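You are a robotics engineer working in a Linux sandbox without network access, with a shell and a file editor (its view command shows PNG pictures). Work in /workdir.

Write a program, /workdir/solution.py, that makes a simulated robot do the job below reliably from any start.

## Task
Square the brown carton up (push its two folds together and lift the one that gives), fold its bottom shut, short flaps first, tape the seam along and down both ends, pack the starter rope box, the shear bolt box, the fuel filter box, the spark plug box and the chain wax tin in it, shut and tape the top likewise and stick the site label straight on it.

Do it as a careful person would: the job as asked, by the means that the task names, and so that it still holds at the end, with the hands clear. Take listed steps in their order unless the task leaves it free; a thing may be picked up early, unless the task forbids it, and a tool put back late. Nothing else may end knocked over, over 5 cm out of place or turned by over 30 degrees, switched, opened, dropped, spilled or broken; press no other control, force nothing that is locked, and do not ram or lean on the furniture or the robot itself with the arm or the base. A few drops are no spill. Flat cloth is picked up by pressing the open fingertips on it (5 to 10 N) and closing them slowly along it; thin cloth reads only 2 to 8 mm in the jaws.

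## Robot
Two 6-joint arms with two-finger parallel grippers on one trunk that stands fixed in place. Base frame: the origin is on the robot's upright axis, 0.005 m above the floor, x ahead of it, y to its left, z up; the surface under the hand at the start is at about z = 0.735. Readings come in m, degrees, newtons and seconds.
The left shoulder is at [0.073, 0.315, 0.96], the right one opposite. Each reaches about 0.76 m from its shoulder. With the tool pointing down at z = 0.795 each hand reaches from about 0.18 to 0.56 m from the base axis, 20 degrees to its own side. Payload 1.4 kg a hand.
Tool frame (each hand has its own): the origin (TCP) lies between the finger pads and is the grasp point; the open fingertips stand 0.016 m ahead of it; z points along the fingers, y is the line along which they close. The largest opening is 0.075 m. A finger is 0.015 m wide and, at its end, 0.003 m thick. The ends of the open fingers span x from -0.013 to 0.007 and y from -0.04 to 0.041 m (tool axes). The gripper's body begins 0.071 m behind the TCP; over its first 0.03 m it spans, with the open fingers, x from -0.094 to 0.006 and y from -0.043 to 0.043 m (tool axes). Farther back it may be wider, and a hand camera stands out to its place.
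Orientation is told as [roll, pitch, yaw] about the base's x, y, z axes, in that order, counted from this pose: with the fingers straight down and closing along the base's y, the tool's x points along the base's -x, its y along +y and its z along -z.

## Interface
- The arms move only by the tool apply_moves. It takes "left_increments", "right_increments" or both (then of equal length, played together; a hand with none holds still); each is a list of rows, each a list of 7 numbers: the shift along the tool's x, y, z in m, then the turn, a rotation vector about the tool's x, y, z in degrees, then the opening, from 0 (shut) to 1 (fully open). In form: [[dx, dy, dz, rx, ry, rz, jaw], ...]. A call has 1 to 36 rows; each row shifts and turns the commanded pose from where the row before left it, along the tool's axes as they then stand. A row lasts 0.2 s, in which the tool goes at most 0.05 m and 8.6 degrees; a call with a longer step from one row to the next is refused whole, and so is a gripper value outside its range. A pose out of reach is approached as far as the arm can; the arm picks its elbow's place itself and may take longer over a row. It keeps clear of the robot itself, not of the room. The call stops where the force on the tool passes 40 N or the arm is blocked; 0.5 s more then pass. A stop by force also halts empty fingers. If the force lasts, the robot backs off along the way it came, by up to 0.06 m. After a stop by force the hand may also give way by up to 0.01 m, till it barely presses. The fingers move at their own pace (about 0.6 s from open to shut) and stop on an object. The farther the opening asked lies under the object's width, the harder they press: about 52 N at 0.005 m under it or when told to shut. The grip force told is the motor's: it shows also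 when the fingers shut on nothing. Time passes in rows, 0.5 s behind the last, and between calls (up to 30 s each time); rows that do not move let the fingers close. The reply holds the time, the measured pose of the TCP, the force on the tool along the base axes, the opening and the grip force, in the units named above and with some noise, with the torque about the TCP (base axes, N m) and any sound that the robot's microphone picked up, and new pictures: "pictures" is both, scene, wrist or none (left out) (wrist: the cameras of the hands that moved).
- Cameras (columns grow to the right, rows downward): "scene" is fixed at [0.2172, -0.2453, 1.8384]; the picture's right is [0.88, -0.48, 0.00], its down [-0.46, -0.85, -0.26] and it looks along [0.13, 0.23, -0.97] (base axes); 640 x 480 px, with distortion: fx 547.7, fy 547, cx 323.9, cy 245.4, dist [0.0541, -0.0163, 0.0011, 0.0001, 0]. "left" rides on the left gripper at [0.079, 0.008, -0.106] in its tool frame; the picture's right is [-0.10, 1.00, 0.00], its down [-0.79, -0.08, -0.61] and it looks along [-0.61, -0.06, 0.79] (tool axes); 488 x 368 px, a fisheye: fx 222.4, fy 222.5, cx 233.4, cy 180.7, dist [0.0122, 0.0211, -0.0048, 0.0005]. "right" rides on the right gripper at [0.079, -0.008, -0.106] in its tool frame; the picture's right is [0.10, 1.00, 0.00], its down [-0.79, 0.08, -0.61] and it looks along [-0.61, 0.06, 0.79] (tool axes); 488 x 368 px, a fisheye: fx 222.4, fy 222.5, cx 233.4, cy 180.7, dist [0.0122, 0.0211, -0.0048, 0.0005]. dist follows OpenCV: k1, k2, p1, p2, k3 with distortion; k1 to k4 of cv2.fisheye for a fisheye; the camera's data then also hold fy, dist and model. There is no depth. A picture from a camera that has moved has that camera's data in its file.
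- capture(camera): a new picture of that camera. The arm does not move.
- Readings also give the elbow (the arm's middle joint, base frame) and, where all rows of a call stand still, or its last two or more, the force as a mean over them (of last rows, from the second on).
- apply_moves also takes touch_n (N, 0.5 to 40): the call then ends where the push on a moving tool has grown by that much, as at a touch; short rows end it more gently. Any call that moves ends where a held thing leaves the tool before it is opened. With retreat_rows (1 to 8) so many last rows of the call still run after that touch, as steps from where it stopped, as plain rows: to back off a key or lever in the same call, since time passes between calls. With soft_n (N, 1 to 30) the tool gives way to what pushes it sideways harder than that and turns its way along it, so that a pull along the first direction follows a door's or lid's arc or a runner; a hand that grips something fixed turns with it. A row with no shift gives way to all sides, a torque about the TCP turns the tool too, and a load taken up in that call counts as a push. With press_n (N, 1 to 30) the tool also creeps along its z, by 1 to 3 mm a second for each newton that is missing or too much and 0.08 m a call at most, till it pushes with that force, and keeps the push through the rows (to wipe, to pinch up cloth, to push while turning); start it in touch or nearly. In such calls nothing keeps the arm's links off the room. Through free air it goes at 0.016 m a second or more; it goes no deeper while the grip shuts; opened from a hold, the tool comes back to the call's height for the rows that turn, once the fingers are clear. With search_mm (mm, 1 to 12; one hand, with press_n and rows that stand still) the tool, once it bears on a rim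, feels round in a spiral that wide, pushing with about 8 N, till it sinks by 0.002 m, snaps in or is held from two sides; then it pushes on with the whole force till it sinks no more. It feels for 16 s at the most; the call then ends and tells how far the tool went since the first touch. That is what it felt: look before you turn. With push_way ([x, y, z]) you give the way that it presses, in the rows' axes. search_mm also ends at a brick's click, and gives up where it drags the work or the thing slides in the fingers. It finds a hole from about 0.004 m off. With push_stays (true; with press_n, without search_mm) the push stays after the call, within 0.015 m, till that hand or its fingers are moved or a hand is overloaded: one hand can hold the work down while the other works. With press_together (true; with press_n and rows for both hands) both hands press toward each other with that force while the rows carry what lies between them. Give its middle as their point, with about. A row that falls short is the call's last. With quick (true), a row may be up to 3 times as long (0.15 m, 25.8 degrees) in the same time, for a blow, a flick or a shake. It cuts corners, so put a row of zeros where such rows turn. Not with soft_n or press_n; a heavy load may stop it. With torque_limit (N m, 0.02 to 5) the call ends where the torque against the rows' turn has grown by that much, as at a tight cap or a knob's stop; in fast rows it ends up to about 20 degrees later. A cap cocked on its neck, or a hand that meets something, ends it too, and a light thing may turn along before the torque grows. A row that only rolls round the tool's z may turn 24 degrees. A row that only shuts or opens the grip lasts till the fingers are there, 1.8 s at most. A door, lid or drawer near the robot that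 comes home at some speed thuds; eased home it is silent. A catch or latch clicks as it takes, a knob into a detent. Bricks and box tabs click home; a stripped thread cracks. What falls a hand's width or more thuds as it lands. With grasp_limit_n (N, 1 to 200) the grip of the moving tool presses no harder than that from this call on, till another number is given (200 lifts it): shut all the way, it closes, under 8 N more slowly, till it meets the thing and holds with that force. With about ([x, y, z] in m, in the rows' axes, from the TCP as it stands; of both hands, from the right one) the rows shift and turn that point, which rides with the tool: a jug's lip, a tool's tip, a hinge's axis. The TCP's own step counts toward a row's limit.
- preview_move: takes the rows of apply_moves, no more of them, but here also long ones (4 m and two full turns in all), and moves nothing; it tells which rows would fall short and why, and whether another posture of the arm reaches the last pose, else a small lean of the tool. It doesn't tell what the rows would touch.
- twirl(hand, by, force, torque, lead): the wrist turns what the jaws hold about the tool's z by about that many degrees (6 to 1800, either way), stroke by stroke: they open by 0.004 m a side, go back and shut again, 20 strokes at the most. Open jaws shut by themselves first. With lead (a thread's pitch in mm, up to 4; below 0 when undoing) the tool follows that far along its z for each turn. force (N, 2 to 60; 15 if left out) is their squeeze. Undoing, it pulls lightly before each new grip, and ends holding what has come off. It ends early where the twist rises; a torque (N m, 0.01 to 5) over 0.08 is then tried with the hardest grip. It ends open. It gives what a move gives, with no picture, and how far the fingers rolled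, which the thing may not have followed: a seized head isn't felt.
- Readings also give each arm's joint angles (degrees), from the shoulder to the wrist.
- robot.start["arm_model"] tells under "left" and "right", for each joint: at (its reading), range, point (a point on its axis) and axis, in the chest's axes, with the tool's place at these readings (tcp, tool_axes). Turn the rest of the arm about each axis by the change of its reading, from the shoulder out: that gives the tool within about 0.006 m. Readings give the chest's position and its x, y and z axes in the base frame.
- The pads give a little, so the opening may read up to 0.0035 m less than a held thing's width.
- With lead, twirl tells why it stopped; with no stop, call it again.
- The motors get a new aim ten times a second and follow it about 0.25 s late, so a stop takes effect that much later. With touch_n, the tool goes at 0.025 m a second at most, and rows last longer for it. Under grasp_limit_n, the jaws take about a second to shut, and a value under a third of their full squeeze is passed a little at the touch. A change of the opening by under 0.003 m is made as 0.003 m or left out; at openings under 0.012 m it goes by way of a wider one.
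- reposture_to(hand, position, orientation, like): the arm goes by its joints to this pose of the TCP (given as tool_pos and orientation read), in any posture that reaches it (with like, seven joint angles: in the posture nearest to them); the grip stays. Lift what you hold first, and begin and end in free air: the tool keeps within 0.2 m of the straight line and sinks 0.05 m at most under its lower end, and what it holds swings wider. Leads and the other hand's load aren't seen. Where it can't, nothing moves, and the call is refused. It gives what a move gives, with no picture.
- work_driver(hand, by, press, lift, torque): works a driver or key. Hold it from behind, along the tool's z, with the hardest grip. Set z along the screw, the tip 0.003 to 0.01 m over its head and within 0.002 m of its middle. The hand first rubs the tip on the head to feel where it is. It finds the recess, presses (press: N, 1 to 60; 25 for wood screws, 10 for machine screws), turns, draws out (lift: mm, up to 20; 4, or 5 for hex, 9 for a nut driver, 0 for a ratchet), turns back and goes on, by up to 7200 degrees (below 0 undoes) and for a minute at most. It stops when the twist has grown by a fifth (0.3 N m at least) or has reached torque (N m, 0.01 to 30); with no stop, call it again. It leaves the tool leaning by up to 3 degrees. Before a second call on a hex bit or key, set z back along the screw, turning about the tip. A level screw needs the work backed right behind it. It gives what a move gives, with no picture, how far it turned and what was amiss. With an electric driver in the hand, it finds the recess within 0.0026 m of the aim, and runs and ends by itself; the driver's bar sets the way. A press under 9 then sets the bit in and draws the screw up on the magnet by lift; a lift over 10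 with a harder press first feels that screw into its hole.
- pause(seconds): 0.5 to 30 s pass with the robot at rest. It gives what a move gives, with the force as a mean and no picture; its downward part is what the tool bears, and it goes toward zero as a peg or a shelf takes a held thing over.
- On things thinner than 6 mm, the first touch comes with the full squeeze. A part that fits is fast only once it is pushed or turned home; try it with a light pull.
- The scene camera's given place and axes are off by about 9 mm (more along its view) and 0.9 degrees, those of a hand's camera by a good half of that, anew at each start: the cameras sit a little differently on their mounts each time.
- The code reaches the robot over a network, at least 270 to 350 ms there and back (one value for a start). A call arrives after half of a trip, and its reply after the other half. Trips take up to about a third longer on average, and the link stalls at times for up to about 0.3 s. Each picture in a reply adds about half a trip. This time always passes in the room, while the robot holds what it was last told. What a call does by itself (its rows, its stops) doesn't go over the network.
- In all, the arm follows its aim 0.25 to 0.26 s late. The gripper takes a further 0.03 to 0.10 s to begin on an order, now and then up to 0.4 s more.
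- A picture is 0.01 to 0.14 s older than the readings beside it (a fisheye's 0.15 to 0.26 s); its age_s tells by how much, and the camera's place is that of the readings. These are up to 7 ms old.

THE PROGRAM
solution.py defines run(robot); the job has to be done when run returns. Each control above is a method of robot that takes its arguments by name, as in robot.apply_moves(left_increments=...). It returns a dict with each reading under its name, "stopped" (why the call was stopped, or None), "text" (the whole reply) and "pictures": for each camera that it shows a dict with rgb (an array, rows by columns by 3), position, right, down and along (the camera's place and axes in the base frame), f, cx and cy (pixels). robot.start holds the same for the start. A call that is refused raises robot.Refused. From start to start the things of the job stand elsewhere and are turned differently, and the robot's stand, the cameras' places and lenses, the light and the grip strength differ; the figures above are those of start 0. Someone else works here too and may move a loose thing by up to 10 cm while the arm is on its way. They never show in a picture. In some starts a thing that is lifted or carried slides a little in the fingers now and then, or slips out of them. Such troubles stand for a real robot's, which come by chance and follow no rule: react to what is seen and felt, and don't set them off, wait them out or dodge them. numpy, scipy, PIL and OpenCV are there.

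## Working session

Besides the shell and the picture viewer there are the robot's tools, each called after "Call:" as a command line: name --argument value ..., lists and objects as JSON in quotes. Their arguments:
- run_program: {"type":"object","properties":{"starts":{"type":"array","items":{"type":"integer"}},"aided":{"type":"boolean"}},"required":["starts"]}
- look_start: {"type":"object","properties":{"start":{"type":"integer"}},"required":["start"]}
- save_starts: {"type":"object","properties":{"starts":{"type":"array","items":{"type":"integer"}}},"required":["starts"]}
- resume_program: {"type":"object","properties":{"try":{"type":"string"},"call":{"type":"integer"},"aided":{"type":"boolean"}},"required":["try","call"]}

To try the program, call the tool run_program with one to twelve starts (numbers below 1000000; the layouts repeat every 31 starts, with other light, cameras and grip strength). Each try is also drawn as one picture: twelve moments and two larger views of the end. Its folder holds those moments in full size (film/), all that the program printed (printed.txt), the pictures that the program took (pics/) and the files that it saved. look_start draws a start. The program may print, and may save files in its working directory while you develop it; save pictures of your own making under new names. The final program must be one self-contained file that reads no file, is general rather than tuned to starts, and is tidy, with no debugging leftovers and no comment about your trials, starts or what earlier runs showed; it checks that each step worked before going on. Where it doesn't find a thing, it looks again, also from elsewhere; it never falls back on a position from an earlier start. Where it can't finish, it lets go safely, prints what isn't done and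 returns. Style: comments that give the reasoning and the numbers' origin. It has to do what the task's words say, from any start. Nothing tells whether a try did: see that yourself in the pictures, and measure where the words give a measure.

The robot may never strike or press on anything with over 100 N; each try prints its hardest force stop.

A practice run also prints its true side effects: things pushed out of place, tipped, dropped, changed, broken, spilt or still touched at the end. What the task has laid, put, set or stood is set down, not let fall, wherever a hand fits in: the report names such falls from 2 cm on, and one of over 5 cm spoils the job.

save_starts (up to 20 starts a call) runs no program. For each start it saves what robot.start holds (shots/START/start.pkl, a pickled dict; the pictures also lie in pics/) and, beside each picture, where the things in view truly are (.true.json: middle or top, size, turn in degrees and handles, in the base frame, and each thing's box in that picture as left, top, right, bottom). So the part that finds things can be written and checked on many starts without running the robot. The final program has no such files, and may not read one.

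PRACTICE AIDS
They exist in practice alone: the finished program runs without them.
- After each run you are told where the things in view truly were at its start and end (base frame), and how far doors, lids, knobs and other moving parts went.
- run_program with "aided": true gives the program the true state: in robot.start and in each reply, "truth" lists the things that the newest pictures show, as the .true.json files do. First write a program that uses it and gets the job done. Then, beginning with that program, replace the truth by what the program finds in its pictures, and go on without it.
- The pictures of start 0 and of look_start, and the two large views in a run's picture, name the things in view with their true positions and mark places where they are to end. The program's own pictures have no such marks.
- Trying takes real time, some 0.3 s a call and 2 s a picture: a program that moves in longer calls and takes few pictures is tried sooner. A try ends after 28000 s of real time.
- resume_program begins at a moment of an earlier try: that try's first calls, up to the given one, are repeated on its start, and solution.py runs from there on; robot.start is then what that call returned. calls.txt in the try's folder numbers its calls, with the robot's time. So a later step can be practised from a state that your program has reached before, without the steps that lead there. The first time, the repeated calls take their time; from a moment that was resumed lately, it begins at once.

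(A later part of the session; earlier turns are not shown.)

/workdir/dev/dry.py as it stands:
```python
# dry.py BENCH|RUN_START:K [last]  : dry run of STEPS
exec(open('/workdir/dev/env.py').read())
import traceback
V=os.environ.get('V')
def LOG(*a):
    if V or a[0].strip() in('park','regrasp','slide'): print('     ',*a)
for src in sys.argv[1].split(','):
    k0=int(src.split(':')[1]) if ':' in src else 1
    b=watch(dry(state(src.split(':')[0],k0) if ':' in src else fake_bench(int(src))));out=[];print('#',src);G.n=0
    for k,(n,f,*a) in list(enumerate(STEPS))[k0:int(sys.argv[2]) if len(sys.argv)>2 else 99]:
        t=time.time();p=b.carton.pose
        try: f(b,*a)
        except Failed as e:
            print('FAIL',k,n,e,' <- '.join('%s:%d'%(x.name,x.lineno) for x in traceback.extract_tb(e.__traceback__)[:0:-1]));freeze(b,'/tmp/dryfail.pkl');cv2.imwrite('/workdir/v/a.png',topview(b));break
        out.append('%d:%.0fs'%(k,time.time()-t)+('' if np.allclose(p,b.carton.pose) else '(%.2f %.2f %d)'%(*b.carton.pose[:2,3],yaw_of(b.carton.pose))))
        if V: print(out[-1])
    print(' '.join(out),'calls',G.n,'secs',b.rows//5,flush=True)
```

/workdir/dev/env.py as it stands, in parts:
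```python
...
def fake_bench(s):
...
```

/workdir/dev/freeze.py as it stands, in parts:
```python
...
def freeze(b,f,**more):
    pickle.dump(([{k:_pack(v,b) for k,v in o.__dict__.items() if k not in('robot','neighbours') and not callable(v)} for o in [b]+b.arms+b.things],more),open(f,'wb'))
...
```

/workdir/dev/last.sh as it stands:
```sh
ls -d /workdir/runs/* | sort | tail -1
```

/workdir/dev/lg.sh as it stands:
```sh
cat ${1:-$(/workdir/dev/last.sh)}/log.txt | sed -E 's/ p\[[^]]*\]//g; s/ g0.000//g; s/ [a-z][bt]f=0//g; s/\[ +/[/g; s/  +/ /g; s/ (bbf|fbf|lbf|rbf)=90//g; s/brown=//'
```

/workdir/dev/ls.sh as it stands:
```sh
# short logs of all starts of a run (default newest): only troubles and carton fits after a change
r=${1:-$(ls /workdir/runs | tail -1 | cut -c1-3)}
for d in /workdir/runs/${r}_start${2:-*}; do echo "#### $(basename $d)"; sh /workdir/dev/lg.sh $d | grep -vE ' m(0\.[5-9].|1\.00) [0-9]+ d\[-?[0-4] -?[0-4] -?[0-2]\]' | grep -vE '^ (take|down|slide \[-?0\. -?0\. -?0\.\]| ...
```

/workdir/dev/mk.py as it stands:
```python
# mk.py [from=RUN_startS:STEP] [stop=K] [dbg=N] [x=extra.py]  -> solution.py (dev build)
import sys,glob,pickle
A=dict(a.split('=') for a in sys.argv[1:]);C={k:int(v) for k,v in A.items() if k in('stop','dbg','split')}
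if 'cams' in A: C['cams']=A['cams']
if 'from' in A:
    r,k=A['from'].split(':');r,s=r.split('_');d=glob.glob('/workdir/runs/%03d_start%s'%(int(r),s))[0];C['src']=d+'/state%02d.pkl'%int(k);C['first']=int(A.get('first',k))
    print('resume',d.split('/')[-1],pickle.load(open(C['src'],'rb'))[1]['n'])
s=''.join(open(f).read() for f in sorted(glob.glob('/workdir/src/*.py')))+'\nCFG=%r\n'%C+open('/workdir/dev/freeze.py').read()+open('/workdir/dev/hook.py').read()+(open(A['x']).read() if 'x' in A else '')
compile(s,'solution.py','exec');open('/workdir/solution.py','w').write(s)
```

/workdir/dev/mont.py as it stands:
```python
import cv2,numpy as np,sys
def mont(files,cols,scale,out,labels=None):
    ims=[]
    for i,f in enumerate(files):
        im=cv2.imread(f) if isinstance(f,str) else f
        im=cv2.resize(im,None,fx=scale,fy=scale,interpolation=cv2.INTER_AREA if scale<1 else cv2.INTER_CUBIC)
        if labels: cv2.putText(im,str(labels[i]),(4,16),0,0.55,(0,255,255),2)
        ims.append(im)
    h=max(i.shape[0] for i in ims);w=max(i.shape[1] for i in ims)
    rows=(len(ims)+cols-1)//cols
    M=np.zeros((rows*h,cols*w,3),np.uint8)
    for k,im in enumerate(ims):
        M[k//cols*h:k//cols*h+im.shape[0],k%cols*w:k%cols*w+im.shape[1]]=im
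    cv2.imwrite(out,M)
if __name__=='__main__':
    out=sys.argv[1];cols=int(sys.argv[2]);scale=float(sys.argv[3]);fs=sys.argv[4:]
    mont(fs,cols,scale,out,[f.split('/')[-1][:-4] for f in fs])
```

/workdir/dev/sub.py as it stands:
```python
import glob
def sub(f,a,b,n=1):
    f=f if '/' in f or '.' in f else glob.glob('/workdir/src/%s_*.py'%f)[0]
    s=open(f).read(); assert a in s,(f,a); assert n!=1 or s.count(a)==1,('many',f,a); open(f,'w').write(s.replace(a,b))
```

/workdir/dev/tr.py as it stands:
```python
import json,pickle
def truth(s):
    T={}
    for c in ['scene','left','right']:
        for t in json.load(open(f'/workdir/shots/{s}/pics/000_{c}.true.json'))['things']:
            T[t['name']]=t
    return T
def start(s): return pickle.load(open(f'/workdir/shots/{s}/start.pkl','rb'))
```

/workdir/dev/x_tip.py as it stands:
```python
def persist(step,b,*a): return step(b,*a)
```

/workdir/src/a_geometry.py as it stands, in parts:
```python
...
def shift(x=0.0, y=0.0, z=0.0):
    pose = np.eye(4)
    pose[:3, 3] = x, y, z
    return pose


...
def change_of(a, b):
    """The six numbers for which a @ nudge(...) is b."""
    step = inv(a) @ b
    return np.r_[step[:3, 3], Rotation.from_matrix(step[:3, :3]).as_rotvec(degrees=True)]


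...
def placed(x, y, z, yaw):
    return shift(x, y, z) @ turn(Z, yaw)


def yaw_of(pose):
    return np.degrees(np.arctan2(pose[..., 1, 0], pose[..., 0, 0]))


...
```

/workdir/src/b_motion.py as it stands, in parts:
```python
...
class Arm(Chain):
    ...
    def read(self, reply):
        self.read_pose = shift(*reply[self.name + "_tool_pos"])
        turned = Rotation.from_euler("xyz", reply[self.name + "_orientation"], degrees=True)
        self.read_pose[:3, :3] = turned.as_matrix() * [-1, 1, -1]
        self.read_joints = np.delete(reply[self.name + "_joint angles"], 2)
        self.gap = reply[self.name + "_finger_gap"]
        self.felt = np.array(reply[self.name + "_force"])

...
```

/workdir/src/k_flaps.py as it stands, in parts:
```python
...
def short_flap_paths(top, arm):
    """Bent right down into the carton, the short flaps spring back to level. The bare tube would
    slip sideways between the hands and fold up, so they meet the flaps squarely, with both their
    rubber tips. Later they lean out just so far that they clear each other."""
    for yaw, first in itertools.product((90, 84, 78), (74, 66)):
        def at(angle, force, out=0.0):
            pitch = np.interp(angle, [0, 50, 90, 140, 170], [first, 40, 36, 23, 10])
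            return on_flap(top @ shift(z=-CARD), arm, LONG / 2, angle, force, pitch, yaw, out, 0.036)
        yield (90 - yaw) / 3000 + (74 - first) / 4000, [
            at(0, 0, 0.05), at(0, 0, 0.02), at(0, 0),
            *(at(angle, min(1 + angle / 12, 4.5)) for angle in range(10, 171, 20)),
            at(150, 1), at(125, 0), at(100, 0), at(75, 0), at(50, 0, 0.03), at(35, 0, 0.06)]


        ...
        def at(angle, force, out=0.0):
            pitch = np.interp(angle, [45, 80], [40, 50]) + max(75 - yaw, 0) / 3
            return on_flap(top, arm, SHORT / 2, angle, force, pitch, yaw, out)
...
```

```bash
cd /workdir && python3 - <<'E'
exec(open('/workdir/dev/sub.py').read())
sub('k','range(10, 171, 20)),\n            at(150, 1), at(125, 0)','range(6, 161, 22)),\n            at(140, 1), at(120, 0)')
sub('k','[0, 50, 90, 140, 170], [first, 40, 36, 23, 10]','[0, 50, 90, 140, 160], [first, 40, 36, 23, 14]')
E
nproc; cat dev/mkbench.py; sed -n 90,140p dev/env.py
```

```text
2
exec(open('/workdir/dev/env.py').read())
class SV(View):
    def __init__(s,p,z):
        s.rgb=p['rgb'];s.p=p;s.focal=np.array([p['f'],p['fy']]);s.pose=shift(z=-z)@camera_pose(p);s.inverse=inv(s.pose)
    def pixels(s,q):
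        u=q[...,:2]/np.maximum(q[...,2:],.05);r=np.minimum((u**2).sum(-1,keepdims=True),1);p=s.p
        return u*(1+p['dist'][0]*r+p['dist'][1]*r*r)*s.focal+[p['cx'],p['cy']]
ims=[];lab=[]
for s in range(31):
    if os.path.exists('dev/benches/%d.pkl'%s) and s in (0,2,5,6,8,14,20,24,29): continue
    if os.path.exists('dev/benches/%d.pkl'%s): os.remove('dev/benches/%d.pkl'%s)
    b=fake_bench(s);v=SV(start(s)['pictures']['scene'],.96-b.left.shoulder[2,3])
    P=np.vstack([t.pose[:3,3]*[1,1,0]+np.c_[circle(0,0,.075),np.zeros(12)] for t in b.goods if t.pose is not None]);c=sample(v.rgb,v.project(P)).astype(float);grey=np.median(c[c.min(1)>40],0)
    v.maps={'hsv':cv2.cvtColor(np.float32(cv2.blur(v.rgb,(2,2))/grey),cv2.COLOR_RGB2HSV),'unhidden':np.ones(v.rgb.shape[:2],np.uint8)}
    h=v.maps['hsv'];v.maps['table']=np.float32(np.where((h[...,1]<.1)&(h[...,2]>.65)&(h[...,2]<1.3),1,np.where((h[...,1]>.3)|(h[...,2]>1.3),0,-1)))
    pl=from_above([v],'table',0);best=None
    for _,x,y,yaw in likely_places(pl,TABLE_TOP,range(-24,25,3))[:4]:
        f=fit([v],lambda u:{'table':apply(placed(u[0],u[1],0,u[2]),TABLE_TOP)},[x,y,yaw],[.05,.05,3],FROM_AFAR)
        if not best or f.match>best.match: best=f
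    b.table=placed(*best.values[:2],0,best.values[2]);W=cv2.morphologyEx(np.float32(np.where((h[...,2]>1.2)&(h[...,1]<.25),1,-1)),cv2.MORPH_CLOSE,np.ones((5,5)));W[(h[...,1]>.27)]=0;v.maps['white']=W
    C=[b.table@placed(x,y,0,a) for x in np.arange(.04,.15,.02) for y in np.arange(-.14,.15,.02) for a in range(-12,13,4)]
    L=max(C,key=lambda p:(W*silhouette(v,apply(p,LEAFLET_SHEET))).sum());f=b.leaflet.fit_at([v],*L[:2,3],yaw_of(L));b.leaflet.take(f.values)
    if b.gun.pose is None:
        g=b.gun.best_fit([v],b.free_for(b.gun)&(GROUND[...,1]<b.table[1,3])&(norm(GROUND-b.goods[4].pose[:2,3])>.05));b.gun.take(g.values);print(s,g.values,round(g.match,2))
    if s in (7,11):
        if s==7: b.table=placed(*b.carton.pose[:2,3],0,float(sys.argv[1]))@shift(float(sys.argv[2]),float(sys.argv[3]))
        b.leaflet.pose=b.table@(placed(.11,.03,0,0) if s==7 else placed(.1,.06,0,0))
    if 0: print(s,'%.2f %.2f'%(best.match,f.match),change_of(b.table,b.leaflet.pose)[[0,1,5]],[t.name for t in b.things if t.pose is None])
    freeze(b,'dev/benches/%d.pkl'%s);ims+=[scene_overlay(s,b)]*(s in(7,11));lab.append(str(s))
mont(ims,2,.6,'v/a.png')
    def mv(paths,speed=.12,**k):
        if speed<.2 and max(map(len,paths.values()))>1:
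            P={a:paths.get(a,[a.aim]) for a in b.arms};n=max(map(len,P.values()));d=[]
            for i in range(n):
                l,r=(P[a][min(i,len(P[a])-1)] for a in b.arms);A,B=(arm_balls(a.links(a.joints_for(x.pose)[0]),x.gap or 0,a.load) for a,x in zip(b.arms,(l,r)))
                d.append((norm(A[:,None,:3]-B[:,:3])-A[:,3:]-B[:,3]).min())
            if min(d)<.005: print('   arms apart',np.round(np.array(d)*1e3).astype(int))
        return m(paths,speed,**k)
    b.move=mv;return b
def TRUE(*a): return ""
class G: n=0;seen={};truth={}
def INSIDE(*a): return ""
def apart(b,l,r,ld=Load(),who=False):
    A,B=(arm_balls(a.links(a.joints_for(x.pose)[0]),x.gap or 0,L) for a,x,L in zip(b.arms,(l,r),(Load(),ld)));D=norm(A[:,None,:3]-B[:,:3])-A[:,3:]-B[:,3]
    i,j=np.unravel_index(D.argmin(),D.shape)
    return (int(D.min()*1e3),A[i,3],B[j,3]) if who else int(D.min()*1e3)
def scene_px(p,P):
    R=np.array([p['right'],p['down'],p['along']]);q=(np.asarray(P,float)-p['position'])@R.T;u=q[...,:2]/q[...,2:];r=np.minimum((u**2).sum(-1,keepdims=True),1)
    return u*(1+p['dist'][0]*r+p['dist'][1]*r*r)*[p['f'],p['fy']]+[p['cx'],p['cy']]
def scene_overlay(s,b):
    p=start(s)['pictures']['scene'];im=np.ascontiguousarray(p['rgb'][...,::-1]);z=(.96-b.left.shoulder[2,3])*Z
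    for F in (apply(b.table,TABLE_TOP),apply(b.leaflet.pose,LEAFLET_SHEET)): cv2.polylines(im,[np.int32(scene_px(p,rims(F)[0]+z))],True,(255,0,255),2)
    return im
```

```bash
cd /workdir && python3 - <<'E'
exec(open('/workdir/dev/env.py').read())
for s in range(31):
    b=fake_bench(s);r=lambda t:'%.2f %.2f %d'%tuple(change_of(b.table,t.pose)[[0,1,5]])
    print(s,'T %.2f %.2f %d'%(*b.table[:2,3],yaw_of(b.table)),'|G',r(b.gun),'|tin',r(b.goods[4])[:10],'|C',r(b.carton),'|F',r(b.label))
E
```

```text
0 T 0.57 0.02 6 |G -0.16 -0.29 6 |tin -0.26 -0.4 |C -0.12 0.01 -103 |F -0.06 0.29 0
1 T 0.68 0.01 10 |G -0.11 -0.26 5 |tin -0.23 -0.4 |C -0.17 0.01 -102 |F -0.04 0.30 -8
2 T 0.66 0.17 10 |G -0.14 -0.29 6 |tin -0.30 -0.4 |C -0.17 0.00 -90 |F -0.06 0.29 0
3 T 0.61 -0.13 3 |G -0.11 -0.22 13 |tin -0.14 -0.3 |C -0.15 0.03 -63 |F -0.05 0.32 12
4 T 0.55 -0.07 -2 |G -0.08 -0.26 0 |tin -0.14 -0.4 |C -0.18 -0.03 -106 |F -0.03 0.27 9
5 T 0.63 0.18 12 |G -0.16 -0.28 0 |tin -0.07 -0.4 |C -0.17 -0.01 -74 |F -0.04 0.31 -15
6 T 0.52 -0.27 -14 |G -0.15 -0.30 9 |tin -0.24 -0.4 |C -0.19 0.01 -74 |F -0.05 0.26 0
7 T 0.60 -0.08 3 |G -0.01 -0.32 0 |tin -0.32 -0.4 |C -0.13 -0.00 -102 |F 0.03 0.26 -12
8 T 0.56 -0.10 -5 |G -0.15 -0.28 1 |tin -0.11 -0.4 |C -0.12 0.02 -108 |F -0.01 0.30 18
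9 T 0.60 -0.15 -8 |G -0.08 -0.25 -4 |tin 0.03 -0.40 |C -0.14 -0.02 -58 |F -0.00 0.30 3
10 T 0.54 -0.06 -11 |G 0.29 -0.65 1 |tin -0.25 -0.4 |C -0.13 -0.02 -89 |F -0.03 0.28 0
11 T 0.60 0.13 9 |G -0.61 -0.03 -9 |tin -0.07 -0.4 |C -0.20 0.05 -88 |F 0.01 0.30 7
12 T 0.65 0.02 11 |G -0.14 -0.30 7 |tin -0.24 -0.4 |C -0.16 -0.02 -90 |F -0.05 0.27 0
13 T 0.70 -0.17 -10 |G -0.05 -0.36 -8 |tin -0.28 -0.4 |C -0.20 -0.05 -73 |F 0.00 0.25 22
14 T 0.66 0.20 13 |G -0.11 -0.27 23 |tin -0.24 -0.5 |C -0.18 0.00 -80 |F -0.05 0.32 8
15 T 0.61 -0.46 0 |G -0.35 -0.18 -79 |tin -0.28 -0.0 |C -0.17 0.39 -89 |F -0.07 0.68 0
16 T 0.65 -0.13 -6 |G -0.12 -0.24 7 |tin -0.13 -0.4 |C -0.16 0.05 -87 |F -0.03 0.33 -16
17 T 0.63 -0.03 14 |G -0.14 -0.26 10 |tin -0.15 -0.4 |C -0.20 0.07 -72 |F -0.04 0.31 -9
18 T 0.69 -0.08 -3 |G -0.10 -0.28 -2 |tin -0.29 -0.4 |C -0.19 -0.02 -81 |F -0.02 0.27 -9
19 T 0.56 -0.00 1 |G -0.56 0.02 -1 |tin -0.19 -0.5 |C -0.10 -0.09 -78 |F -0.03 0.27 -2
20 T 0.57 -0.09 0 |G -0.14 -0.29 6 |tin -0.27 -0.4 |C -0.17 -0.00 -90 |F -0.06 0.29 0
21 T 0.58 0.00 2 |G -0.14 -0.26 6 |tin -0.25 -0.4 |C -0.16 0.03 -89 |F -0.06 0.32 0
22 T 0.56 0.09 11 |G -0.13 -0.31 4 |tin -0.27 -0.4 |C -0.15 -0.01 -91 |F -0.04 0.27 -1
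23 T 0.64 0.11 6 |G -0.12 -0.31 15 |tin -0.24 -0.4 |C -0.14 -0.03 -79 |F -0.04 0.29 8
24 T 0.71 0.04 10 |G -0.14 -0.29 6 |tin -0.25 -0.4 |C -0.17 0.00 -90 |F -0.06 0.29 0
25 T 0.62 -0.02 0 |G -0.13 -0.31 0 |tin -0.24 -0.4 |C -0.12 -0.03 -93 |F -0.02 0.30 -4
26 T 0.62 -0.06 8 |G -0.11 -0.31 -6 |tin -0.08 -0.5 |C -0.09 0.01 -78 |F -0.11 0.34 -23
27 T 0.69 0.03 2 |G -0.16 -0.32 8 |tin -0.23 -0.4 |C -0.16 -0.05 -86 |F -0.01 0.26 -5
28 T 0.62 0.12 9 |G -0.10 -0.33 49 |tin -0.18 -0.4 |C -0.17 -0.01 -63 |F -0.08 0.28 4
29 T 0.53 -0.20 -11 |G -0.08 -0.32 8 |tin -0.23 -0.4 |C -0.17 0.00 -77 |F -0.07 0.35 4
30 T 0.64 0.08 11 |G -0.14 -0.28 0 |tin -0.17 -0.3 |C -0.11 0.08 -82 |F -0.09 0.39 18
```

```bash
cd /workdir && python3 - <<'E'
exec(open('/workdir/dev/env.py').read())
for s in (7,10,11,15,19,28):
    b=fake_bench(s)
    if s==15: b.table=b.table@shift(0,.39);b.leaflet.pose=b.table@placed(.1,.03,0,0)
    if s==7: b.table=b.table@shift(.03,0);b.leaflet.pose=b.table@placed(.1,.03,0,0)
    b.gun.pose=b.table@placed(-.13,-.3,b.gun.height,6);freeze(b,'dev/benches/%d.pkl'%s)
E
(python3 dev/dry.py 0,1,2,3,4,5,6,7,8,9,10,11,12,13,14,15,16,17,18,19,20,21,22,23,24,25,26,27,28,29,30 > /tmp/dryall.txt 2>&1 &) ; python3 dev/mk.py stop=5 dbg=0
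```

```text
(no output)
```

Call:
run_program --starts '[0,8,29,10]' --aided true

```text
start 0: the program ran to its end; ended at 293 s after 66 calls; force stops 0; side effects: none; picture: runs/094_start0/film.png
truly, at the start (base frame, m): starter rope box middle [0.285, 0.084, 0.747], turned 69.0 degrees; brown carton inside top [0.428, 0.096, 0.814], turned -97.0 degrees; shear bolt box middle [0.244, 0.434, 0.75], turned -151.0 degrees; fuel filter box middle [0.38, 0.435, 0.754], turned -156.0 degrees; spark plug box middle [0.293, 0.236, 0.748], turned -94.0 degrees; chain wax tin middle [0.37, -0.466, 0.753], turned -73.0 degrees; site label middle [0.487, 0.297, 0.81], turned -84.0 degrees; red tape gun middle [0.451, -0.296, 0.764], turned 11.0 degrees; brown carton right wall middle [0.45, -0.094, 0.739], turned to 2.0 degrees (shut 90.0, open 0.0); brown carton right bottom flap middle [0.366, -0.083, 0.739], turned to -0.0 degrees (shut 90.0, open 0.0); brown carton right top flap middle [0.535, -0.103, 0.739], turned to -0.0 degrees (shut 90.0, open 0.0); brown carton back wall middle [0.455, -0.058, 0.746], turned to 178.0 degrees (shut 90.0, open 0.0); brown carton back bottom flap middle [0.366, -0.048, 0.746], turned to 0.0 degrees (shut 90.0, open 0.0); brown carton back top flap middle [0.543, -0.069, 0.746], turned to 0.0 degrees (shut 90.0, open 0.0)
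truly, at the end (base frame, m): brown carton middle [0.341, -0.046, 0.737], turned -74.0 degrees; starter rope box middle [0.492, 0.448, 0.747], turned 18.0 degrees; shear bolt box middle [0.244, 0.434, 0.75], turned -151.0 degrees; fuel filter box middle [0.38, 0.435, 0.754], turned -156.0 degrees; spark plug box middle [0.293, 0.236, 0.748], turned -94.0 degrees; chain wax tin middle [0.37, -0.466, 0.753], turned -73.0 degrees; site label middle [0.487, 0.297, 0.81], turned -84.0 degrees; brown carton back bottom flap middle [0.263, -0.095, 0.888], turned to 0.1 degrees (shut 90.0, open 0.0); brown carton back wall middle [0.348, -0.071, 0.888], turned to 100.0 degrees (shut 90.0, open 0.0); brown carton back top flap middle [0.434, -0.046, 0.888], turned to 0.8 degrees (shut 90.0, open 0.0); brown carton left wall middle [0.314, 0.049, 0.813], turned to 80.0 degrees (shut 90.0, open 0.0); brown carton right bottom flap middle [0.294, -0.189, 0.812], turned to 0.0 degrees (shut 90.0, open 0.0); brown carton left top flap middle [0.396, 0.073, 0.813], turned to 0.0 degrees (shut 90.0, open 0.0); brown carton left bottom flap middle [0.232, 0.026, 0.813], turned to -0.0 degrees (shut 90.0, open 0.0); brown carton right wall middle [0.376, -0.166, 0.812], turned to 80.0 degrees (shut 90.0, open 0.0); brown carton right top flap middle [0.457, -0.142, 0.812], turned to -0.0 degrees (shut 90.0, open 0.0)
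truly, parts that move: brown carton right wall turns from 90 (shut) to 0 (open) degrees: 2 at the start, 2 to 135 on the way, 80 at the end; brown carton right bottom flap turns from 90 (shut) to 0 (open) degrees: -0 at the start, -0 to -0 on the way, 0 at the end; brown carton right top flap turns from 90 (shut) to 0 (open) degrees: -0 at the start, -0 to -0 on the way, -0 at the end; brown carton back wall turns from 90 (shut) to 0 (open) degrees: 178 at the start, 45 to 178 on the way, 100 at the end; brown carton back bottom flap turns from 90 (shut) to 0 (open) degrees: 0 at the start, 0 to 0.1 on the way, 0.1 at the end; brown carton back top flap turns from 90 (shut) to 0 (open) degrees: 0 at the start, 0 to 0.8 on the way, 0.8 at the end; brown carton left bottom flap turns from 90 (shut) to 0 (open) degrees: 0 at the start, 0 to 0 on the way, -0 at the end; brown carton left wall turns from 90 (shut) to 0 (open) degrees: 2 at the start, 2 to 135 on the way, 80 at the end
Once more, since the carton did not tip over.
Once more, since there is no room to tip the carton.
Once more, since there is no room to tip the carton.
FAIL there is no room to tip the carton

start 8: the program ran to its end; ended at 272 s after 87 calls; force stops 0; side effects: none; picture: runs/094_start8/film.png
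truly, at the start (base frame, m): brown carton middle [0.477, -0.003, 0.734], turned -114.0 degrees; starter rope box middle [0.444, 0.215, 0.744], turned 88.0 degrees; brown carton inside top [0.436, 0.014, 0.811], turned -114.0 degrees; shear bolt box middle [0.32, 0.206, 0.747], turned 39.0 degrees; fuel filter box middle [0.397, 0.314, 0.751], turned -21.0 degrees; spark plug box middle [0.322, 0.073, 0.745], turned -94.0 degrees; chain wax tin middle [0.414, -0.569, 0.75], turned -140.0 degrees; site label middle [0.584, 0.201, 0.807], turned -77.0 degrees; brown carton back bottom flap middle [0.335, -0.105, 0.743], turned to 0.0 degrees (shut 90.0, open 0.0); brown carton back wall middle [0.417, -0.141, 0.743], turned to 178.0 degrees (shut 90.0, open 0.0); brown carton left bottom flap middle [0.413, 0.063, 0.74], turned to 0.0 degrees (shut 90.0, open 0.0); brown carton front bottom flap middle [0.395, 0.032, 0.734], turned to 0.0 degrees (shut 90.0, open 0.0); brown carton back top flap middle [0.498, -0.176, 0.743], turned to 0.0 degrees (shut 90.0, open 0.0); brown carton left wall middle [0.491, 0.029, 0.74], turned to 2.0 degrees (shut 90.0, open 0.0); red tape gun middle [0.392, -0.367, 0.761], turned -5.0 degrees; label feeder middle [0.609, 0.207, 0.77], turned -77.0 degrees
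truly, at the end (base frame, m): brown carton middle [0.383, -0.049, 0.734], turned -69.0 degrees; starter rope box middle [0.444, 0.215, 0.744], turned 88.0 degrees; shear bolt box middle [0.32, 0.206, 0.747], turned 39.0 degrees; fuel filter box middle [0.397, 0.314, 0.751], turned -21.0 degrees; spark plug box middle [0.516, 0.34, 0.745], turned 41.0 degrees; chain wax tin middle [0.414, -0.569, 0.75], turned -140.0 degrees; site label middle [0.584, 0.201, 0.807], turned -77.0 degrees; brown carton back bottom flap middle [0.31, -0.107, 0.885], turned to 0.2 degrees (shut 90.0, open 0.0); brown carton back wall middle [0.393, -0.075, 0.885], turned to 100.9 degrees (shut 90.0, open 0.0); brown carton back top flap middle [0.475, -0.043, 0.884], turned to 1.6 degrees (shut 90.0, open 0.0); brown carton left wall middle [0.347, 0.043, 0.81], turned to 79.1 degrees (shut 90.0, open 0.0); brown carton right bottom flap middle [0.349, -0.197, 0.809], turned to -0.0 degrees (shut 90.0, open 0.0); brown carton left top flap middle [0.426, 0.073, 0.81], turned to 0.0 degrees (shut 90.0, open 0.0); brown carton left bottom flap middle [0.268, 0.012, 0.81], turned to 0.7 degrees (shut 90.0, open 0.0); brown carton right wall middle [0.428, -0.166, 0.809], turned to 79.1 degrees (shut 90.0, open 0.0); brown carton right top flap middle [0.507, -0.135, 0.809], turned to -0.0 degrees (shut 90.0, open 0.0)
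truly, parts that move: brown carton back bottom flap turns from 90 (shut) to 0 (open) degrees: 0 at the start, 0 to 0.2 on the way, 0.2 at the end; brown carton back wall turns from 90 (shut) to 0 (open) degrees: 178 at the start, 45 to 178 on the way, 100.9 at the end; brown carton left bottom flap turns from 90 (shut) to 0 (open) degrees: 0 at the start, 0 to 0.7 on the way, 0.7 at the end; brown carton front bottom flap turns from 90 (shut) to 0 (open) degrees: 0 at the start, 0 to 1.3 on the way, 1.3 at the end; brown carton back top flap turns from 90 (shut) to 0 (open) degrees: 0 at the start, 0 to 1.6 on the way, 1.6 at the end; brown carton left wall turns from 90 (shut) to 0 (open) degrees: 2 at the start, 2 to 135 on the way, 79.1 at the end; brown carton right wall turns from 90 (shut) to 0 (open) degrees: 2 at the start, 2 to 135 on the way, 79.1 at the end; brown carton right bottom flap turns from 90 (shut) to 0 (open) degrees: -0 at the start, -0 to -0 on the way, -0 at the end
Once more, since the carton did not tip over.
Once more, since the spark plug box is not where the hands expect it.
Once more, since the carton did not tip over.
Once more, since there is no room to square the carton up.
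FAIL there is no room to square the carton up

start 29: the program ran to its end; ended at 253 s after 75 calls; force stops 1, the hardest at 40 N; side effects: none; picture: runs/094_start29/film.png
truly, at the start (base frame, m): brown carton middle [0.372, -0.087, 0.75], turned -88.0 degrees; starter rope box middle [0.488, 0.338, 0.76], turned -155.0 degrees; brown carton inside top [0.327, -0.088, 0.826], turned -88.0 degrees; shear bolt box middle [0.358, 0.243, 0.763], turned -155.0 degrees; fuel filter box middle [0.391, 0.119, 0.767], turned -26.0 degrees; spark plug box middle [0.298, 0.126, 0.761], turned -99.0 degrees; chain wax tin middle [0.219, -0.616, 0.765], turned -48.0 degrees; site label middle [0.538, 0.153, 0.823], turned -97.0 degrees; brown carton front bottom flap middle [0.283, -0.089, 0.75], turned to 0.0 degrees (shut 90.0, open 0.0); brown carton left bottom flap middle [0.286, -0.054, 0.756], turned to 0.0 degrees (shut 90.0, open 0.0); brown carton back bottom flap middle [0.288, -0.239, 0.759], turned to 0.0 degrees (shut 90.0, open 0.0); brown carton left wall middle [0.371, -0.052, 0.756], turned to 2.0 degrees (shut 90.0, open 0.0); brown carton back wall middle [0.376, -0.236, 0.759], turned to 178.0 degrees (shut 90.0, open 0.0); brown carton front top flap middle [0.461, -0.084, 0.75], turned to 0.0 degrees (shut 90.0, open 0.0); brown carton left top flap middle [0.456, -0.049, 0.756], turned to 0.0 degrees (shut 90.0, open 0.0); brown carton back top flap middle [0.465, -0.234, 0.759], turned to 0.0 degrees (shut 90.0, open 0.0)
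truly, at the end (base frame, m): brown carton middle [0.371, -0.04, 0.75], turned -103.0 degrees; starter rope box middle [0.488, 0.338, 0.76], turned -155.0 degrees; shear bolt box middle [0.358, 0.243, 0.763], turned -155.0 degrees; fuel filter box middle [0.346, 0.345, 0.767], turned 45.0 degrees; spark plug box middle [0.305, 0.148, 0.761], turned -97.0 degrees; chain wax tin middle [0.219, -0.616, 0.765], turned -48.0 degrees; site label middle [0.538, 0.153, 0.823], turned -97.0 degrees; brown carton left wall middle [0.396, 0.062, 0.826], turned to 85.3 degrees (shut 90.0, open 0.0); brown carton left bottom flap middle [0.313, 0.081, 0.826], turned to 1.4 degrees (shut 90.0, open 0.0); brown carton left top flap middle [0.478, 0.042, 0.826], turned to 1.3 degrees (shut 90.0, open 0.0); brown carton right wall middle [0.344, -0.155, 0.826], turned to 85.3 degrees (shut 90.0, open 0.0); brown carton back wall middle [0.369, -0.052, 0.903], turned to 94.7 degrees (shut 90.0, open 0.0); brown carton back bottom flap middle [0.282, -0.032, 0.903], turned to 0.1 degrees (shut 90.0, open 0.0); brown carton right top flap middle [0.427, -0.175, 0.826], turned to -0.1 degrees (shut 90.0, open 0.0); brown carton back top flap middle [0.455, -0.073, 0.904], turned to -1.2 degrees (shut 90.0, open 0.0); brown carton right bottom flap middle [0.261, -0.136, 0.826], turned to -0.6 degrees (shut 90.0, open 0.0)
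truly, parts that move: brown carton front bottom flap turns from 90 (shut) to 0 (open) degrees: 0 at the start, 0 to 2.7 on the way, 1.1 at the end; brown carton left bottom flap turns from 90 (shut) to 0 (open) degrees: 0 at the start, 0 to 2.2 on the way, 1.4 at the end; brown carton back bottom flap turns from 90 (shut) to 0 (open) degrees: 0 at the start, 0 to 0.2 on the way, 0.1 at the end; brown carton left wall turns from 90 (shut) to 0 (open) degrees: 2 at the start, 2 to 135 on the way, 85.3 at the end; brown carton back wall turns from 90 (shut) to 0 (open) degrees: 178 at the start, 45 to 178 on the way, 94.7 at the end; brown carton front top flap turns from 90 (shut) to 0 (open) degrees: 0 at the start, 0 to 0.4 on the way, 0.4 at the end; brown carton left top flap turns from 90 (shut) to 0 (open) degrees: 0 at the start, 0 to 11.7 on the way, 1.3 at the end; brown carton back top flap turns from 90 (shut) to 0 (open) degrees: 0 at the start, -1.2 to 0.1 on the way, -1.2 at the end
Once more, since a move ended early (stopped in row 5 (left hand): the held thing left the tool; the commanded pose is now the measured one).
Once more, since the carton did not tip over.
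Once more, since a move ended early (stopped in row 29 (right hand): the force on the tool passed its limit at 40 N (the readings are from after the stop); the commanded pose is now the measured one).
Once more, since the carton is not where the hands expect it.
FAIL there is no room to tip the carton

start 10: the program ran to its end; ended at 194 s after 67 calls; force stops 0; side effects: none; picture: runs/094_start10/film.png
truly, at the start (base frame, m): brown carton middle [0.426, 0.021, 0.749], turned -101.0 degrees; starter rope box middle [0.487, 0.37, 0.759], turned -33.0 degrees; brown carton inside top [0.382, 0.029, 0.825], turned -101.0 degrees; shear bolt box middle [0.371, 0.429, 0.762], turned -177.0 degrees; fuel filter box middle [0.416, 0.199, 0.766], turned 159.0 degrees; spark plug box middle [0.403, 0.295, 0.76], turned 174.0 degrees; chain wax tin middle [0.207, -0.452, 0.764], turned 79.0 degrees; site label middle [0.569, 0.213, 0.822], turned -101.0 degrees; brown carton back bottom flap middle [0.311, -0.11, 0.758], turned to 0.0 degrees (shut 90.0, open 0.0); brown carton back wall middle [0.398, -0.127, 0.758], turned to 178.0 degrees (shut 90.0, open 0.0); brown carton front bottom flap middle [0.339, 0.037, 0.749], turned to 0.0 degrees (shut 90.0, open 0.0); brown carton left bottom flap middle [0.349, 0.071, 0.755], turned to 0.0 degrees (shut 90.0, open 0.0); brown carton left wall middle [0.432, 0.055, 0.755], turned to 2.0 degrees (shut 90.0, open 0.0); brown carton back top flap middle [0.486, -0.143, 0.758], turned to 0.0 degrees (shut 90.0, open 0.0); label feeder middle [0.594, 0.208, 0.784], turned -101.0 degrees; brown carton front top flap middle [0.513, 0.004, 0.749], turned to 0.0 degrees (shut 90.0, open 0.0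)
truly, at the end (base frame, m): brown carton middle [0.34, -0.033, 0.749], turned -57.0 degrees; starter rope box middle [0.487, 0.37, 0.759], turned -33.0 degrees; shear bolt box middle [0.371, 0.429, 0.762], turned -177.0 degrees; fuel filter box middle [0.481, 0.486, 0.766], turned -156.0 degrees; spark plug box middle [0.403, 0.295, 0.76], turned 174.0 degrees; chain wax tin middle [0.207, -0.452, 0.764], turned 79.0 degrees; site label middle [0.569, 0.213, 0.822], turned -101.0 degrees; brown carton back bottom flap middle [0.285, -0.112, 0.898], turned to 0.1 degrees (shut 90.0, open 0.0); brown carton back wall middle [0.36, -0.064, 0.898], turned to 104.2 degrees (shut 90.0, open 0.0); brown carton back top flap middle [0.435, -0.016, 0.898], turned to 0.1 degrees (shut 90.0, open 0.0); brown carton left top flap middle [0.361, 0.092, 0.824], turned to 0.0 degrees (shut 90.0, open 0.0); brown carton left wall middle [0.29, 0.046, 0.824], turned to 75.8 degrees (shut 90.0, open 0.0); brown carton right bottom flap middle [0.339, -0.188, 0.823], turned to -0.0 degrees (shut 90.0, open 0.0); brown carton left bottom flap middle [0.218, 0.0, 0.824], turned to 0.0 degrees (shut 90.0, open 0.0); brown carton right wall middle [0.41, -0.142, 0.823], turned to 75.8 degrees (shut 90.0, open 0.0); brown carton right top flap middle [0.482, -0.097, 0.823], turned to -0.0 degrees (shut 90.0, open 0.0)
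truly, parts that move: brown carton back bottom flap turns from 90 (shut) to 0 (open) degrees: 0 at the start, 0 to 0.1 on the way, 0.1 at the end; brown carton back wall turns from 90 (shut) to 0 (open) degrees: 178 at the start, 45 to 178 on the way, 104.2 at the end; brown carton front bottom flap turns from 90 (shut) to 0 (open) degrees: 0 at the start, 0 to 1.3 on the way, 1.3 at the end; brown carton left bottom flap turns from 90 (shut) to 0 (open) degrees: 0 at the start, 0 to 0 on the way, 0 at the end; brown carton left wall turns from 90 (shut) to 0 (open) degrees: 2 at the start, 2 to 135 on the way, 75.8 at the end; brown carton back top flap turns from 90 (shut) to 0 (open) degrees: 0 at the start, 0 to 0.1 on the way, 0.1 at the end; brown carton front top flap turns from 90 (shut) to 0 (open) degrees: 0 at the start, 0 to 0 on the way, 0 at the end; brown carton left top flap turns from 90 (shut) to 0 (open) degrees: 0 at the start, 0 to 0 on the way, 0 at the end
Once more, since the carton did not tip over.
Once more, since there is no room to square the carton up.
Once more, since there is no room to square the carton up.
FAIL there is no room to square the carton up
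```

```bash
cd /workdir && sh dev/ls.sh; cat /tmp/dryall.txt | cut -c1-330
```

```text
#### 094_start0
== 0 #0
== 1 #18
 slide [0.1 -0.075 8. ]
 park starter rope
 park tape gun
 fit #40 [0.376 -0.069] [-89 1 1 0 4 1] m0.92 1389 d[6 5 0]
gave True 14 |l e[-2 0 -2] 0d F[0 6 9] g0 |r e[-15 14 -6] 4d F[1 -11 4] g49
 fit #51 [0.362 -0.08 ] [-91 85 1 0 4 2] m0.90 746 d[-14 6 -2] lw=87
== 2 #51
 fit #53 [0.367 -0.076] [-92 87 1 0 4 2] m0.83 853 d[5 4 -1] lw=87
 fit #57 [0.338 -0.058] [-74 80 1 0 3 1] m0.76 1264 d[-29 18 18] lw=80
 FAILED #57 the did not tip over
 FAILED #59 there is no room to tip the
 FAILED #61 there is no room to tip the
 FAILED #63 there is no room to tip the
needed:1153 <- choose:1158 <- tip_over:1845 <- stand_up:2265 <- persist:1401 <- run:2410
#### 094_start10
== 0 #0
== 1 #18
 slide [0. 0. 8.]
 park fuel filter
 park tape gun
gave True 17 |l e[-2 0 -2] 0d F[1 10 14] g0 |r e[-12 31 5] 8d F[-1 -9 6] g50
 fit #52 [0.404 -0.056] [-95 86 2 0 2 1] m0.92 880 d[0 8 -1] lw=87
== 2 #52
 fit #58 NO [0.378 -0.054] [-89 85 2 0 3 2] m0.09 1540 d[-31 3 5] lw=75
 fit #58 [0.342 -0.042] [-58 74 -1 0 0 0] m0.85 1171 d[-66 14 37] lw=75
 FAILED #58 the did not tip over
 FAILED #60 there is no room to square the up
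 FAILED #62 there is no room to square the up
 FAILED #64 there is no room to square the up
needed:1153 <- choose_path:1170 <- <lambda>:1360 <- reach_for:1346 <- both_reach_for:1359 <- square_up:1699 <- stand_up:2264 <- persist:1401 <- run:2410
#### 094_start29
== 0 #0
== 1 #18
 slide [0. 0.025 0. ]
 park fuel filter
 !! #23 {'stopped': 'stopped in row 5 (left hand): the held thing left the tool; the commanded pose is now the measured one'} |l e[0 0 2] 0d F[-2 2 0] g19 |r e[0 0 1] 0d F[0 0 0] g0
 FAILED #24 a move ended early (stopped in row 5 (left hand): the held thing left the tool; the commanded pose is now the measured one)
 fit #28 fuel filter [0.386 0.116] [-23] m0.94 312 d[-1 0 4] 
 fit #41 [0.391 -0.163] [-86 2 1 0 2 1] m0.97 966 d[-2 0 3]
gave True 14 |l e[-1 2 -1] 0d F[0 10 13] g0 |r e[-23 27 -6] 8d F[1 -11 8] g70
 fit #52 [0.392 -0.171] [-86 85 1 0 2 0] m0.94 806 d[-1 8 -1] lw=87
== 2 #52
 fit #58 [0.373 -0.085] [-93 67 2 0 1 0] m0.89 1493 d[-21 87 -7] lw=67
 FAILED #58 the did not tip over
 !! #64 {'stopped': 'stopped in row 29 (right hand): the force on the tool passed its limit at 40 N (the readings are from after the stop); the commanded pose is now the measured one'} |l e[4 75 -59] 0d F[-1 -1 0] g0 |r e[-13 153 
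 FAILED #66 a move ended early (stopped in row 29 (right hand): the force on the tool passed its limit at 40 N (the readings are from after the stop); the commanded pose is now the measured one)
 fit #70 [0.365 -0.05 ] [-103 84 2 0 0 -1] m0.83 586 d[-7 34 -10] lw=85
 FAILED #70 the is not where the hands expect it
 FAILED #72 there is no room to tip the
needed:1153 <- choose:1158 <- tip_over:1845 <- stand_up:2265 <- persist:1401 <- run:2410
#### 094_start8
== 0 #0
== 1 #18
 slide [0.1 0.05 8. ]
 park tape gun
 fit #31 [0.445 -0.167] [-103 2 0 1 5 3] m0.88 1123 d[-1 15 3]
 slide [0.02 -0.025 0. ]
 fit #35 [0.421 -0.181] [-103 1 0 1 5 2] m0.92 1256 d[5 0 0]
gave True 17 |l e[-3 3 -4] 1d F[3 2 5] g0 |r e[-9 28 -1] 6d F[0 -6 1] g49
 fit #47 [0.425 -0.19 ] [-100 83 0 1 4 3] m0.91 855 d[8 7 3] lw=86
== 2 #47
 fit #53 [0.407 -0.11 ] [-84 70 1 1 2 2] m0.89 1194 d[-21 76 16] lw=72
 FAILED #53 the did not tip over
 fit #57 [0.407 -0.115] [-85 69 1 1 0 1] m0.88 1019 d[0 -5 0] lw=72
 fit #61 [0.413 -0.086] [-83 87 0 1 -1 2] m0.89 802 d[8 5 1] lw=91
 park spark plug
 fit #63 spark plug NO [0.327 0.088] [96] m0.52 249 d[9 15 10] 
 fit #63 spark plug [0.323 0.122] [96] m1.00 175 d[6 48 11] 
 FAILED #63 the spark plug is not where the hands expect it
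 fit #67 spark plug [0.324 0.114] [96] m0.84 421 d[1 -7 0] 
 fit #74 spark plug [0.513 0.342] [41] m0.89 404 d[-5 -4 0] 
 fit #76 [0.414 -0.084] [-81 90 0 1 1 2] m0.60 844 d[1 2 3] lw=91
 fit #80 [0.38 -0.055] [-69 74 -1 1 0 1] m0.83 1076 d[-34 29 12] lw=79
 FAILED #80 the did not tip over
 FAILED #82 there is no room to square the up
 FAILED #84 there is no room to square the up
needed:1153 <- choose_path:1170 <- <lambda>:1360 <- reach_for:1346 <- both_reach_for:1359 <- square_up:1699 <- stand_up:2264 <- persist:1401 <- run:2410
# 0
        slide [ 0.1   -0.075  8.   ]
        park starter rope box
        park tape gun
        slide [-0.  0.  0.]
1:14s(0.37 -0.09 -89) 2:2s(0.36 -0.10 -90) 3:1s 4:4s(0.42 -0.13 -179) 5:2s 6:2s 7:4s(0.40 -0.07 180) 8:5s(0.32 -0.02 96) 9:3s 10:4s 11:7s 12:37s 13:2s 14:6s(0.40 -0.03 24) 15:1s 16:1s 17:2s 18:0s calls 171 secs 640
# 1
        slide [-0.    -0.025  8.   ]
        park starter rope box
        slide [-0.  0.  0.]
        regrasp fuel filter box
FAIL 10 pack the fuel filter box there is no room to take the fuel filter box needed:44 <- <lambda>:63 <- reach_for:237 <- take:62 <- put:138 <- take_for:152 <- pack:49 <- <lambda>:50
1:7s(0.48 -0.02 -84) 2:2s(0.48 -0.02 -84) 3:1s 4:3s(0.46 -0.05 -167) 5:1s 6:1s 7:4s(0.46 -0.05 -168) 8:7s(0.44 -0.03 -90) 9:5s calls 92 secs 340
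# 2
        slide [ 0.02  -0.025 -0.   ]
        park fuel filter box
        park tape gun
        slide [-0. -0. -0.]
        park tape gun
1:15s(0.48 0.10 -79) 2:2s(0.46 0.10 -78) 3:1s 4:5s(0.48 -0.10 -173) 5:2s 6:1s 7:3s(0.50 -0.10 -174) 8:10s(0.44 -0.03 -90) 9:4s 10:6s(0.44 0.08 -101) 11:4s 12:16s(0.42 -0.02 -77) 13:1s 14:2s(0.48 -0.00 -155) 15:1s 16:1s 17:2s 18:0s calls 189 secs 689
# 3
        slide [-0.06 -0.   -8.  ]
        park fuel filter box
        park spark plug box
        park tape gun
        slide [-0.  0.  0.]
   arms apart [17  4 34 27]
1:18s(0.44 -0.07 -68) 2:8s(0.44 -0.05 -84) 3:1s 4:3s(0.44 -0.05 -161) 5:2s 6:1s 7:4s(0.42 -0.05 -162) 8:9s(0.34 -0.00 -90) 9:8s 10:6s 11:5s 12:16s 13:2s 14:5s(0.42 -0.03 -155) 15:4s 16:1s 17:3s 18:0s calls 181 secs 668
# 4
        slide [0.08 0.05 8.  ]
        park tape gun
        slide [ 0.  0. -0.]
   arms apart [316 256 216 203 157  76  46  26   8   5   5]
1:12s(0.38 -0.19 -101) 2:68s(0.40 -0.15 -102) 3:1s 4:3s(0.42 -0.10 -173) 5:3s 6:2s 7:3s(0.42 -0.10 -174) 8:7s(0.32 -0.03 -90) 9:4s 10:4s 11:4s 12:13s 13:1s 14:6s(0.40 -0.03 -155) 15:2s 16:1s 17:2s 18:0s calls 165 secs 633
```

```bash
cd /workdir && python3 dev/mk.py from=94_10:2 stop=3 split=1 x=dev/x_tip.py cams=both
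```

```text
resume 094_start10 52
```

Call:
resume_program --try "094_start10" --call 52 --aided true

```text
start 10: the program ran to its end; ended at 219 s after 37 calls; force stops 0; side effects: none; picture: runs/095_start10/film.png
truly, at the start (base frame, m): brown carton middle [0.426, 0.021, 0.749], turned -101.0 degrees; starter rope box middle [0.487, 0.37, 0.759], turned -33.0 degrees; brown carton inside top [0.382, 0.029, 0.825], turned -101.0 degrees; shear bolt box middle [0.371, 0.429, 0.762], turned -177.0 degrees; fuel filter box middle [0.416, 0.199, 0.766], turned 159.0 degrees; spark plug box middle [0.403, 0.295, 0.76], turned 174.0 degrees; chain wax tin middle [0.207, -0.452, 0.764], turned 79.0 degrees; site label middle [0.569, 0.213, 0.822], turned -101.0 degrees; brown carton back bottom flap middle [0.311, -0.11, 0.758], turned to 0.0 degrees (shut 90.0, open 0.0); brown carton back wall middle [0.398, -0.127, 0.758], turned to 178.0 degrees (shut 90.0, open 0.0); brown carton front bottom flap middle [0.339, 0.037, 0.749], turned to 0.0 degrees (shut 90.0, open 0.0); brown carton left bottom flap middle [0.349, 0.071, 0.755], turned to 0.0 degrees (shut 90.0, open 0.0); brown carton left wall middle [0.432, 0.055, 0.755], turned to 2.0 degrees (shut 90.0, open 0.0); brown carton back top flap middle [0.486, -0.143, 0.758], turned to 0.0 degrees (shut 90.0, open 0.0); label feeder middle [0.594, 0.208, 0.784], turned -101.0 degrees; brown carton front top flap middle [0.513, 0.004, 0.749], turned to 0.0 degrees (shut 90.0, open 0.0)
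truly, at the end (base frame, m): brown carton middle [0.42, -0.005, 0.749], turned -86.0 degrees; starter rope box middle [0.487, 0.37, 0.759], turned -33.0 degrees; brown carton inside top [0.375, -0.008, 0.825], turned -86.0 degrees; shear bolt box middle [0.371, 0.429, 0.762], turned -177.0 degrees; fuel filter box middle [0.481, 0.486, 0.766], turned -156.0 degrees; spark plug box middle [0.403, 0.295, 0.76], turned 174.0 degrees; chain wax tin middle [0.207, -0.452, 0.764], turned 79.0 degrees; site label middle [0.569, 0.213, 0.822], turned -101.0 degrees; brown carton back bottom flap middle [0.334, -0.05, 0.897], turned to 0.1 degrees (shut 90.0, open 0.0); brown carton left bottom flap middle [0.328, 0.081, 0.824], turned to 0.0 degrees (shut 90.0, open 0.0); brown carton back wall middle [0.423, -0.044, 0.897], turned to 105.2 degrees (shut 90.0, open 0.0); brown carton right bottom flap middle [0.345, -0.142, 0.822], turned to -0.0 degrees (shut 90.0, open 0.0); brown carton left wall middle [0.413, 0.087, 0.824], turned to 74.8 degrees (shut 90.0, open 0.0); brown carton right wall middle [0.429, -0.136, 0.823], turned to 74.8 degrees (shut 90.0, open 0.0); brown carton back top flap middle [0.511, -0.037, 0.897], turned to 0.1 degrees (shut 90.0, open 0.0); brown carton left top flap middle [0.498, 0.093, 0.824], turned to 0.0 degrees (shut 90.0, open 0.0)
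truly, parts that move: brown carton back bottom flap turns from 90 (shut) to 0 (open) degrees: 0 at the start, 0 to 0.1 on the way, 0.1 at the end; brown carton back wall turns from 90 (shut) to 0 (open) degrees: 178 at the start, 45 to 178 on the way, 105.2 at the end; brown carton front bottom flap turns from 90 (shut) to 0 (open) degrees: 0 at the start, 0 to 1.3 on the way, 1 at the end; brown carton left bottom flap turns from 90 (shut) to 0 (open) degrees: 0 at the start, 0 to 0 on the way, 0 at the end; brown carton left wall turns from 90 (shut) to 0 (open) degrees: 2 at the start, 2 to 135 on the way, 74.8 at the end; brown carton back top flap turns from 90 (shut) to 0 (open) degrees: 0 at the start, 0 to 0.1 on the way, 0.1 at the end; brown carton front top flap turns from 90 (shut) to 0 (open) degrees: 0 at the start, 0 to 0.1 on the way, 0.1 at the end; brown carton left top flap turns from 90 (shut) to 0 (open) degrees: 0 at the start, 0 to 0 on the way, 0 at the end
FAIL the carton did not tip over
```

```bash
cd /workdir && sh dev/lg.sh
```

```text
== 2 stand it on end #52 t=0 cpu=0
 fit #54 carton [0.408 -0.056] [-94 86 2 0 3 1] m0.83 855 d[4 0 1] lw=87 [0.412, -0.054] -95
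 > 1/16 #56 t=166 |l e[-1 -2 2] 0d F[3 0 -1] g0 |r e[0 0 2] 0d F[-2 2 1] g0 lw=87 [0.412, -0.054] -95
 > 2/16 #58 t=169 |l e[-3 0 -2] 0d F[1 2 2] g0 |r e[-2 1 1] 0d F[0 -1 1] g0 lw=87 [0.412, -0.054] -95
 > 3/16 #60 t=172 |l e[-3 0 -2] 1d F[0 1 1] g0 |r e[0 1 3] 0d F[1 -1 2] g0 lw=87 [0.412, -0.054] -95
 > 4/16 #62 t=175 |l e[-4 -3 1] 1d F[-1 4 -1] g0 |r e[-8 5 1] 2d F[0 -2 2] g0 lw=90 [0.411, -0.059] -96
 > 5/16 #64 t=178 |l e[-3 -4 2] 1d F[-1 3 -1] g0 |r e[-4 4 4] 1d F[-1 -3 -2] g0 lw=91 [0.401, -0.06] -95
 > 6/16 #66 t=180 |l e[-3 -4 2] 1d F[2 2 -1] g0 |r e[-3 4 6] 2d F[1 -5 -1] g0 lw=91 [0.365, -0.056] -96
 > 7/16 #68 t=183 |l e[-3 -4 1] 1d F[0 3 -2] g0 |r e[-5 4 4] 2d F[-1 -3 -2] g0 lw=91 [0.33, -0.051] -96
 > 8/16 #70 t=186 |l e[-2 -3 2] 1d F[0 2 -2] g0 |r e[-3 4 6] 1d F[1 -3 -1] g0 lw=91 [0.312, -0.051] -96
 > 9/16 #72 t=188 |l e[-2 -3 3] 1d F[0 2 -2] g0 |r e[-4 4 4] 1d F[0 -4 -2] g0 lw=86 [0.303, -0.049] -94
 > 10/16 #74 t=191 |l e[-2 -5 5] 2d F[0 1 -2] g0 |r e[-4 6 7] 2d F[-1 0 -2] g0 lw=79 [0.3, -0.045] -88
 > 11/16 #76 t=193 |l e[-6 -7 9] 2d F[-3 0 1] g0 |r e[-5 7 6] 2d F[-2 -1 0] g0 lw=74 [0.314, -0.038] -86
 > 12/16 #78 t=196 |l e[-8 -9 9] 3d F[-2 2 0] g0 |r e[-4 7 6] 2d F[-2 -1 0] g0 lw=69 [0.359, -0.029] -87
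 > 13/16 #80 t=199 |l e[-5 -9 4] 2d F[-4 -1 1] g0 |r e[-4 8 4] 2d F[-2 2 1] g0 lw=74 [0.42, -0.005] -86
 > 14/16 #82 t=202 |l e[-2 -1 0] 0d F[-1 0 -1] g0 |r e[1 2 1] 0d F[-2 1 0] g0 lw=74 [0.42, -0.005] -86
 > 15/16 #84 t=204 |l e[-2 -1 1] 0d F[-4 -1 1] g0 |r e[-1 0 0] 0d F[-1 3 1] g0 lw=74
 > 16/16 #86 t=207 |l e[-1 -3 1] 1d F[-1 -1 -2] g0 |r e[-1 3 1] 1d F[-2 2 0] g0 lw=74
 fit #88 carton [0.414 -0.022] [-86 74 1 0 2 1] m0.94 1394 d[6 34 8] lw=74 [0.42, -0.005] -86
 FAILED #88 the carton did not tip over
tip_over:1859 <- stand_up:2265 <- persist:2425 <- run:2410
 > fail #89 t=218 |l e[0 0 1] 0d F[2 0 2] g0 |r e[-2 0 1] 0d F[2 -1 1] g0 lw=74 [0.42, -0.005] -86
```

```bash
cd /workdir && python3 dev/vw.py 95_10 62,70,74,78 0 lrs 440
```

```text
(no output)
```

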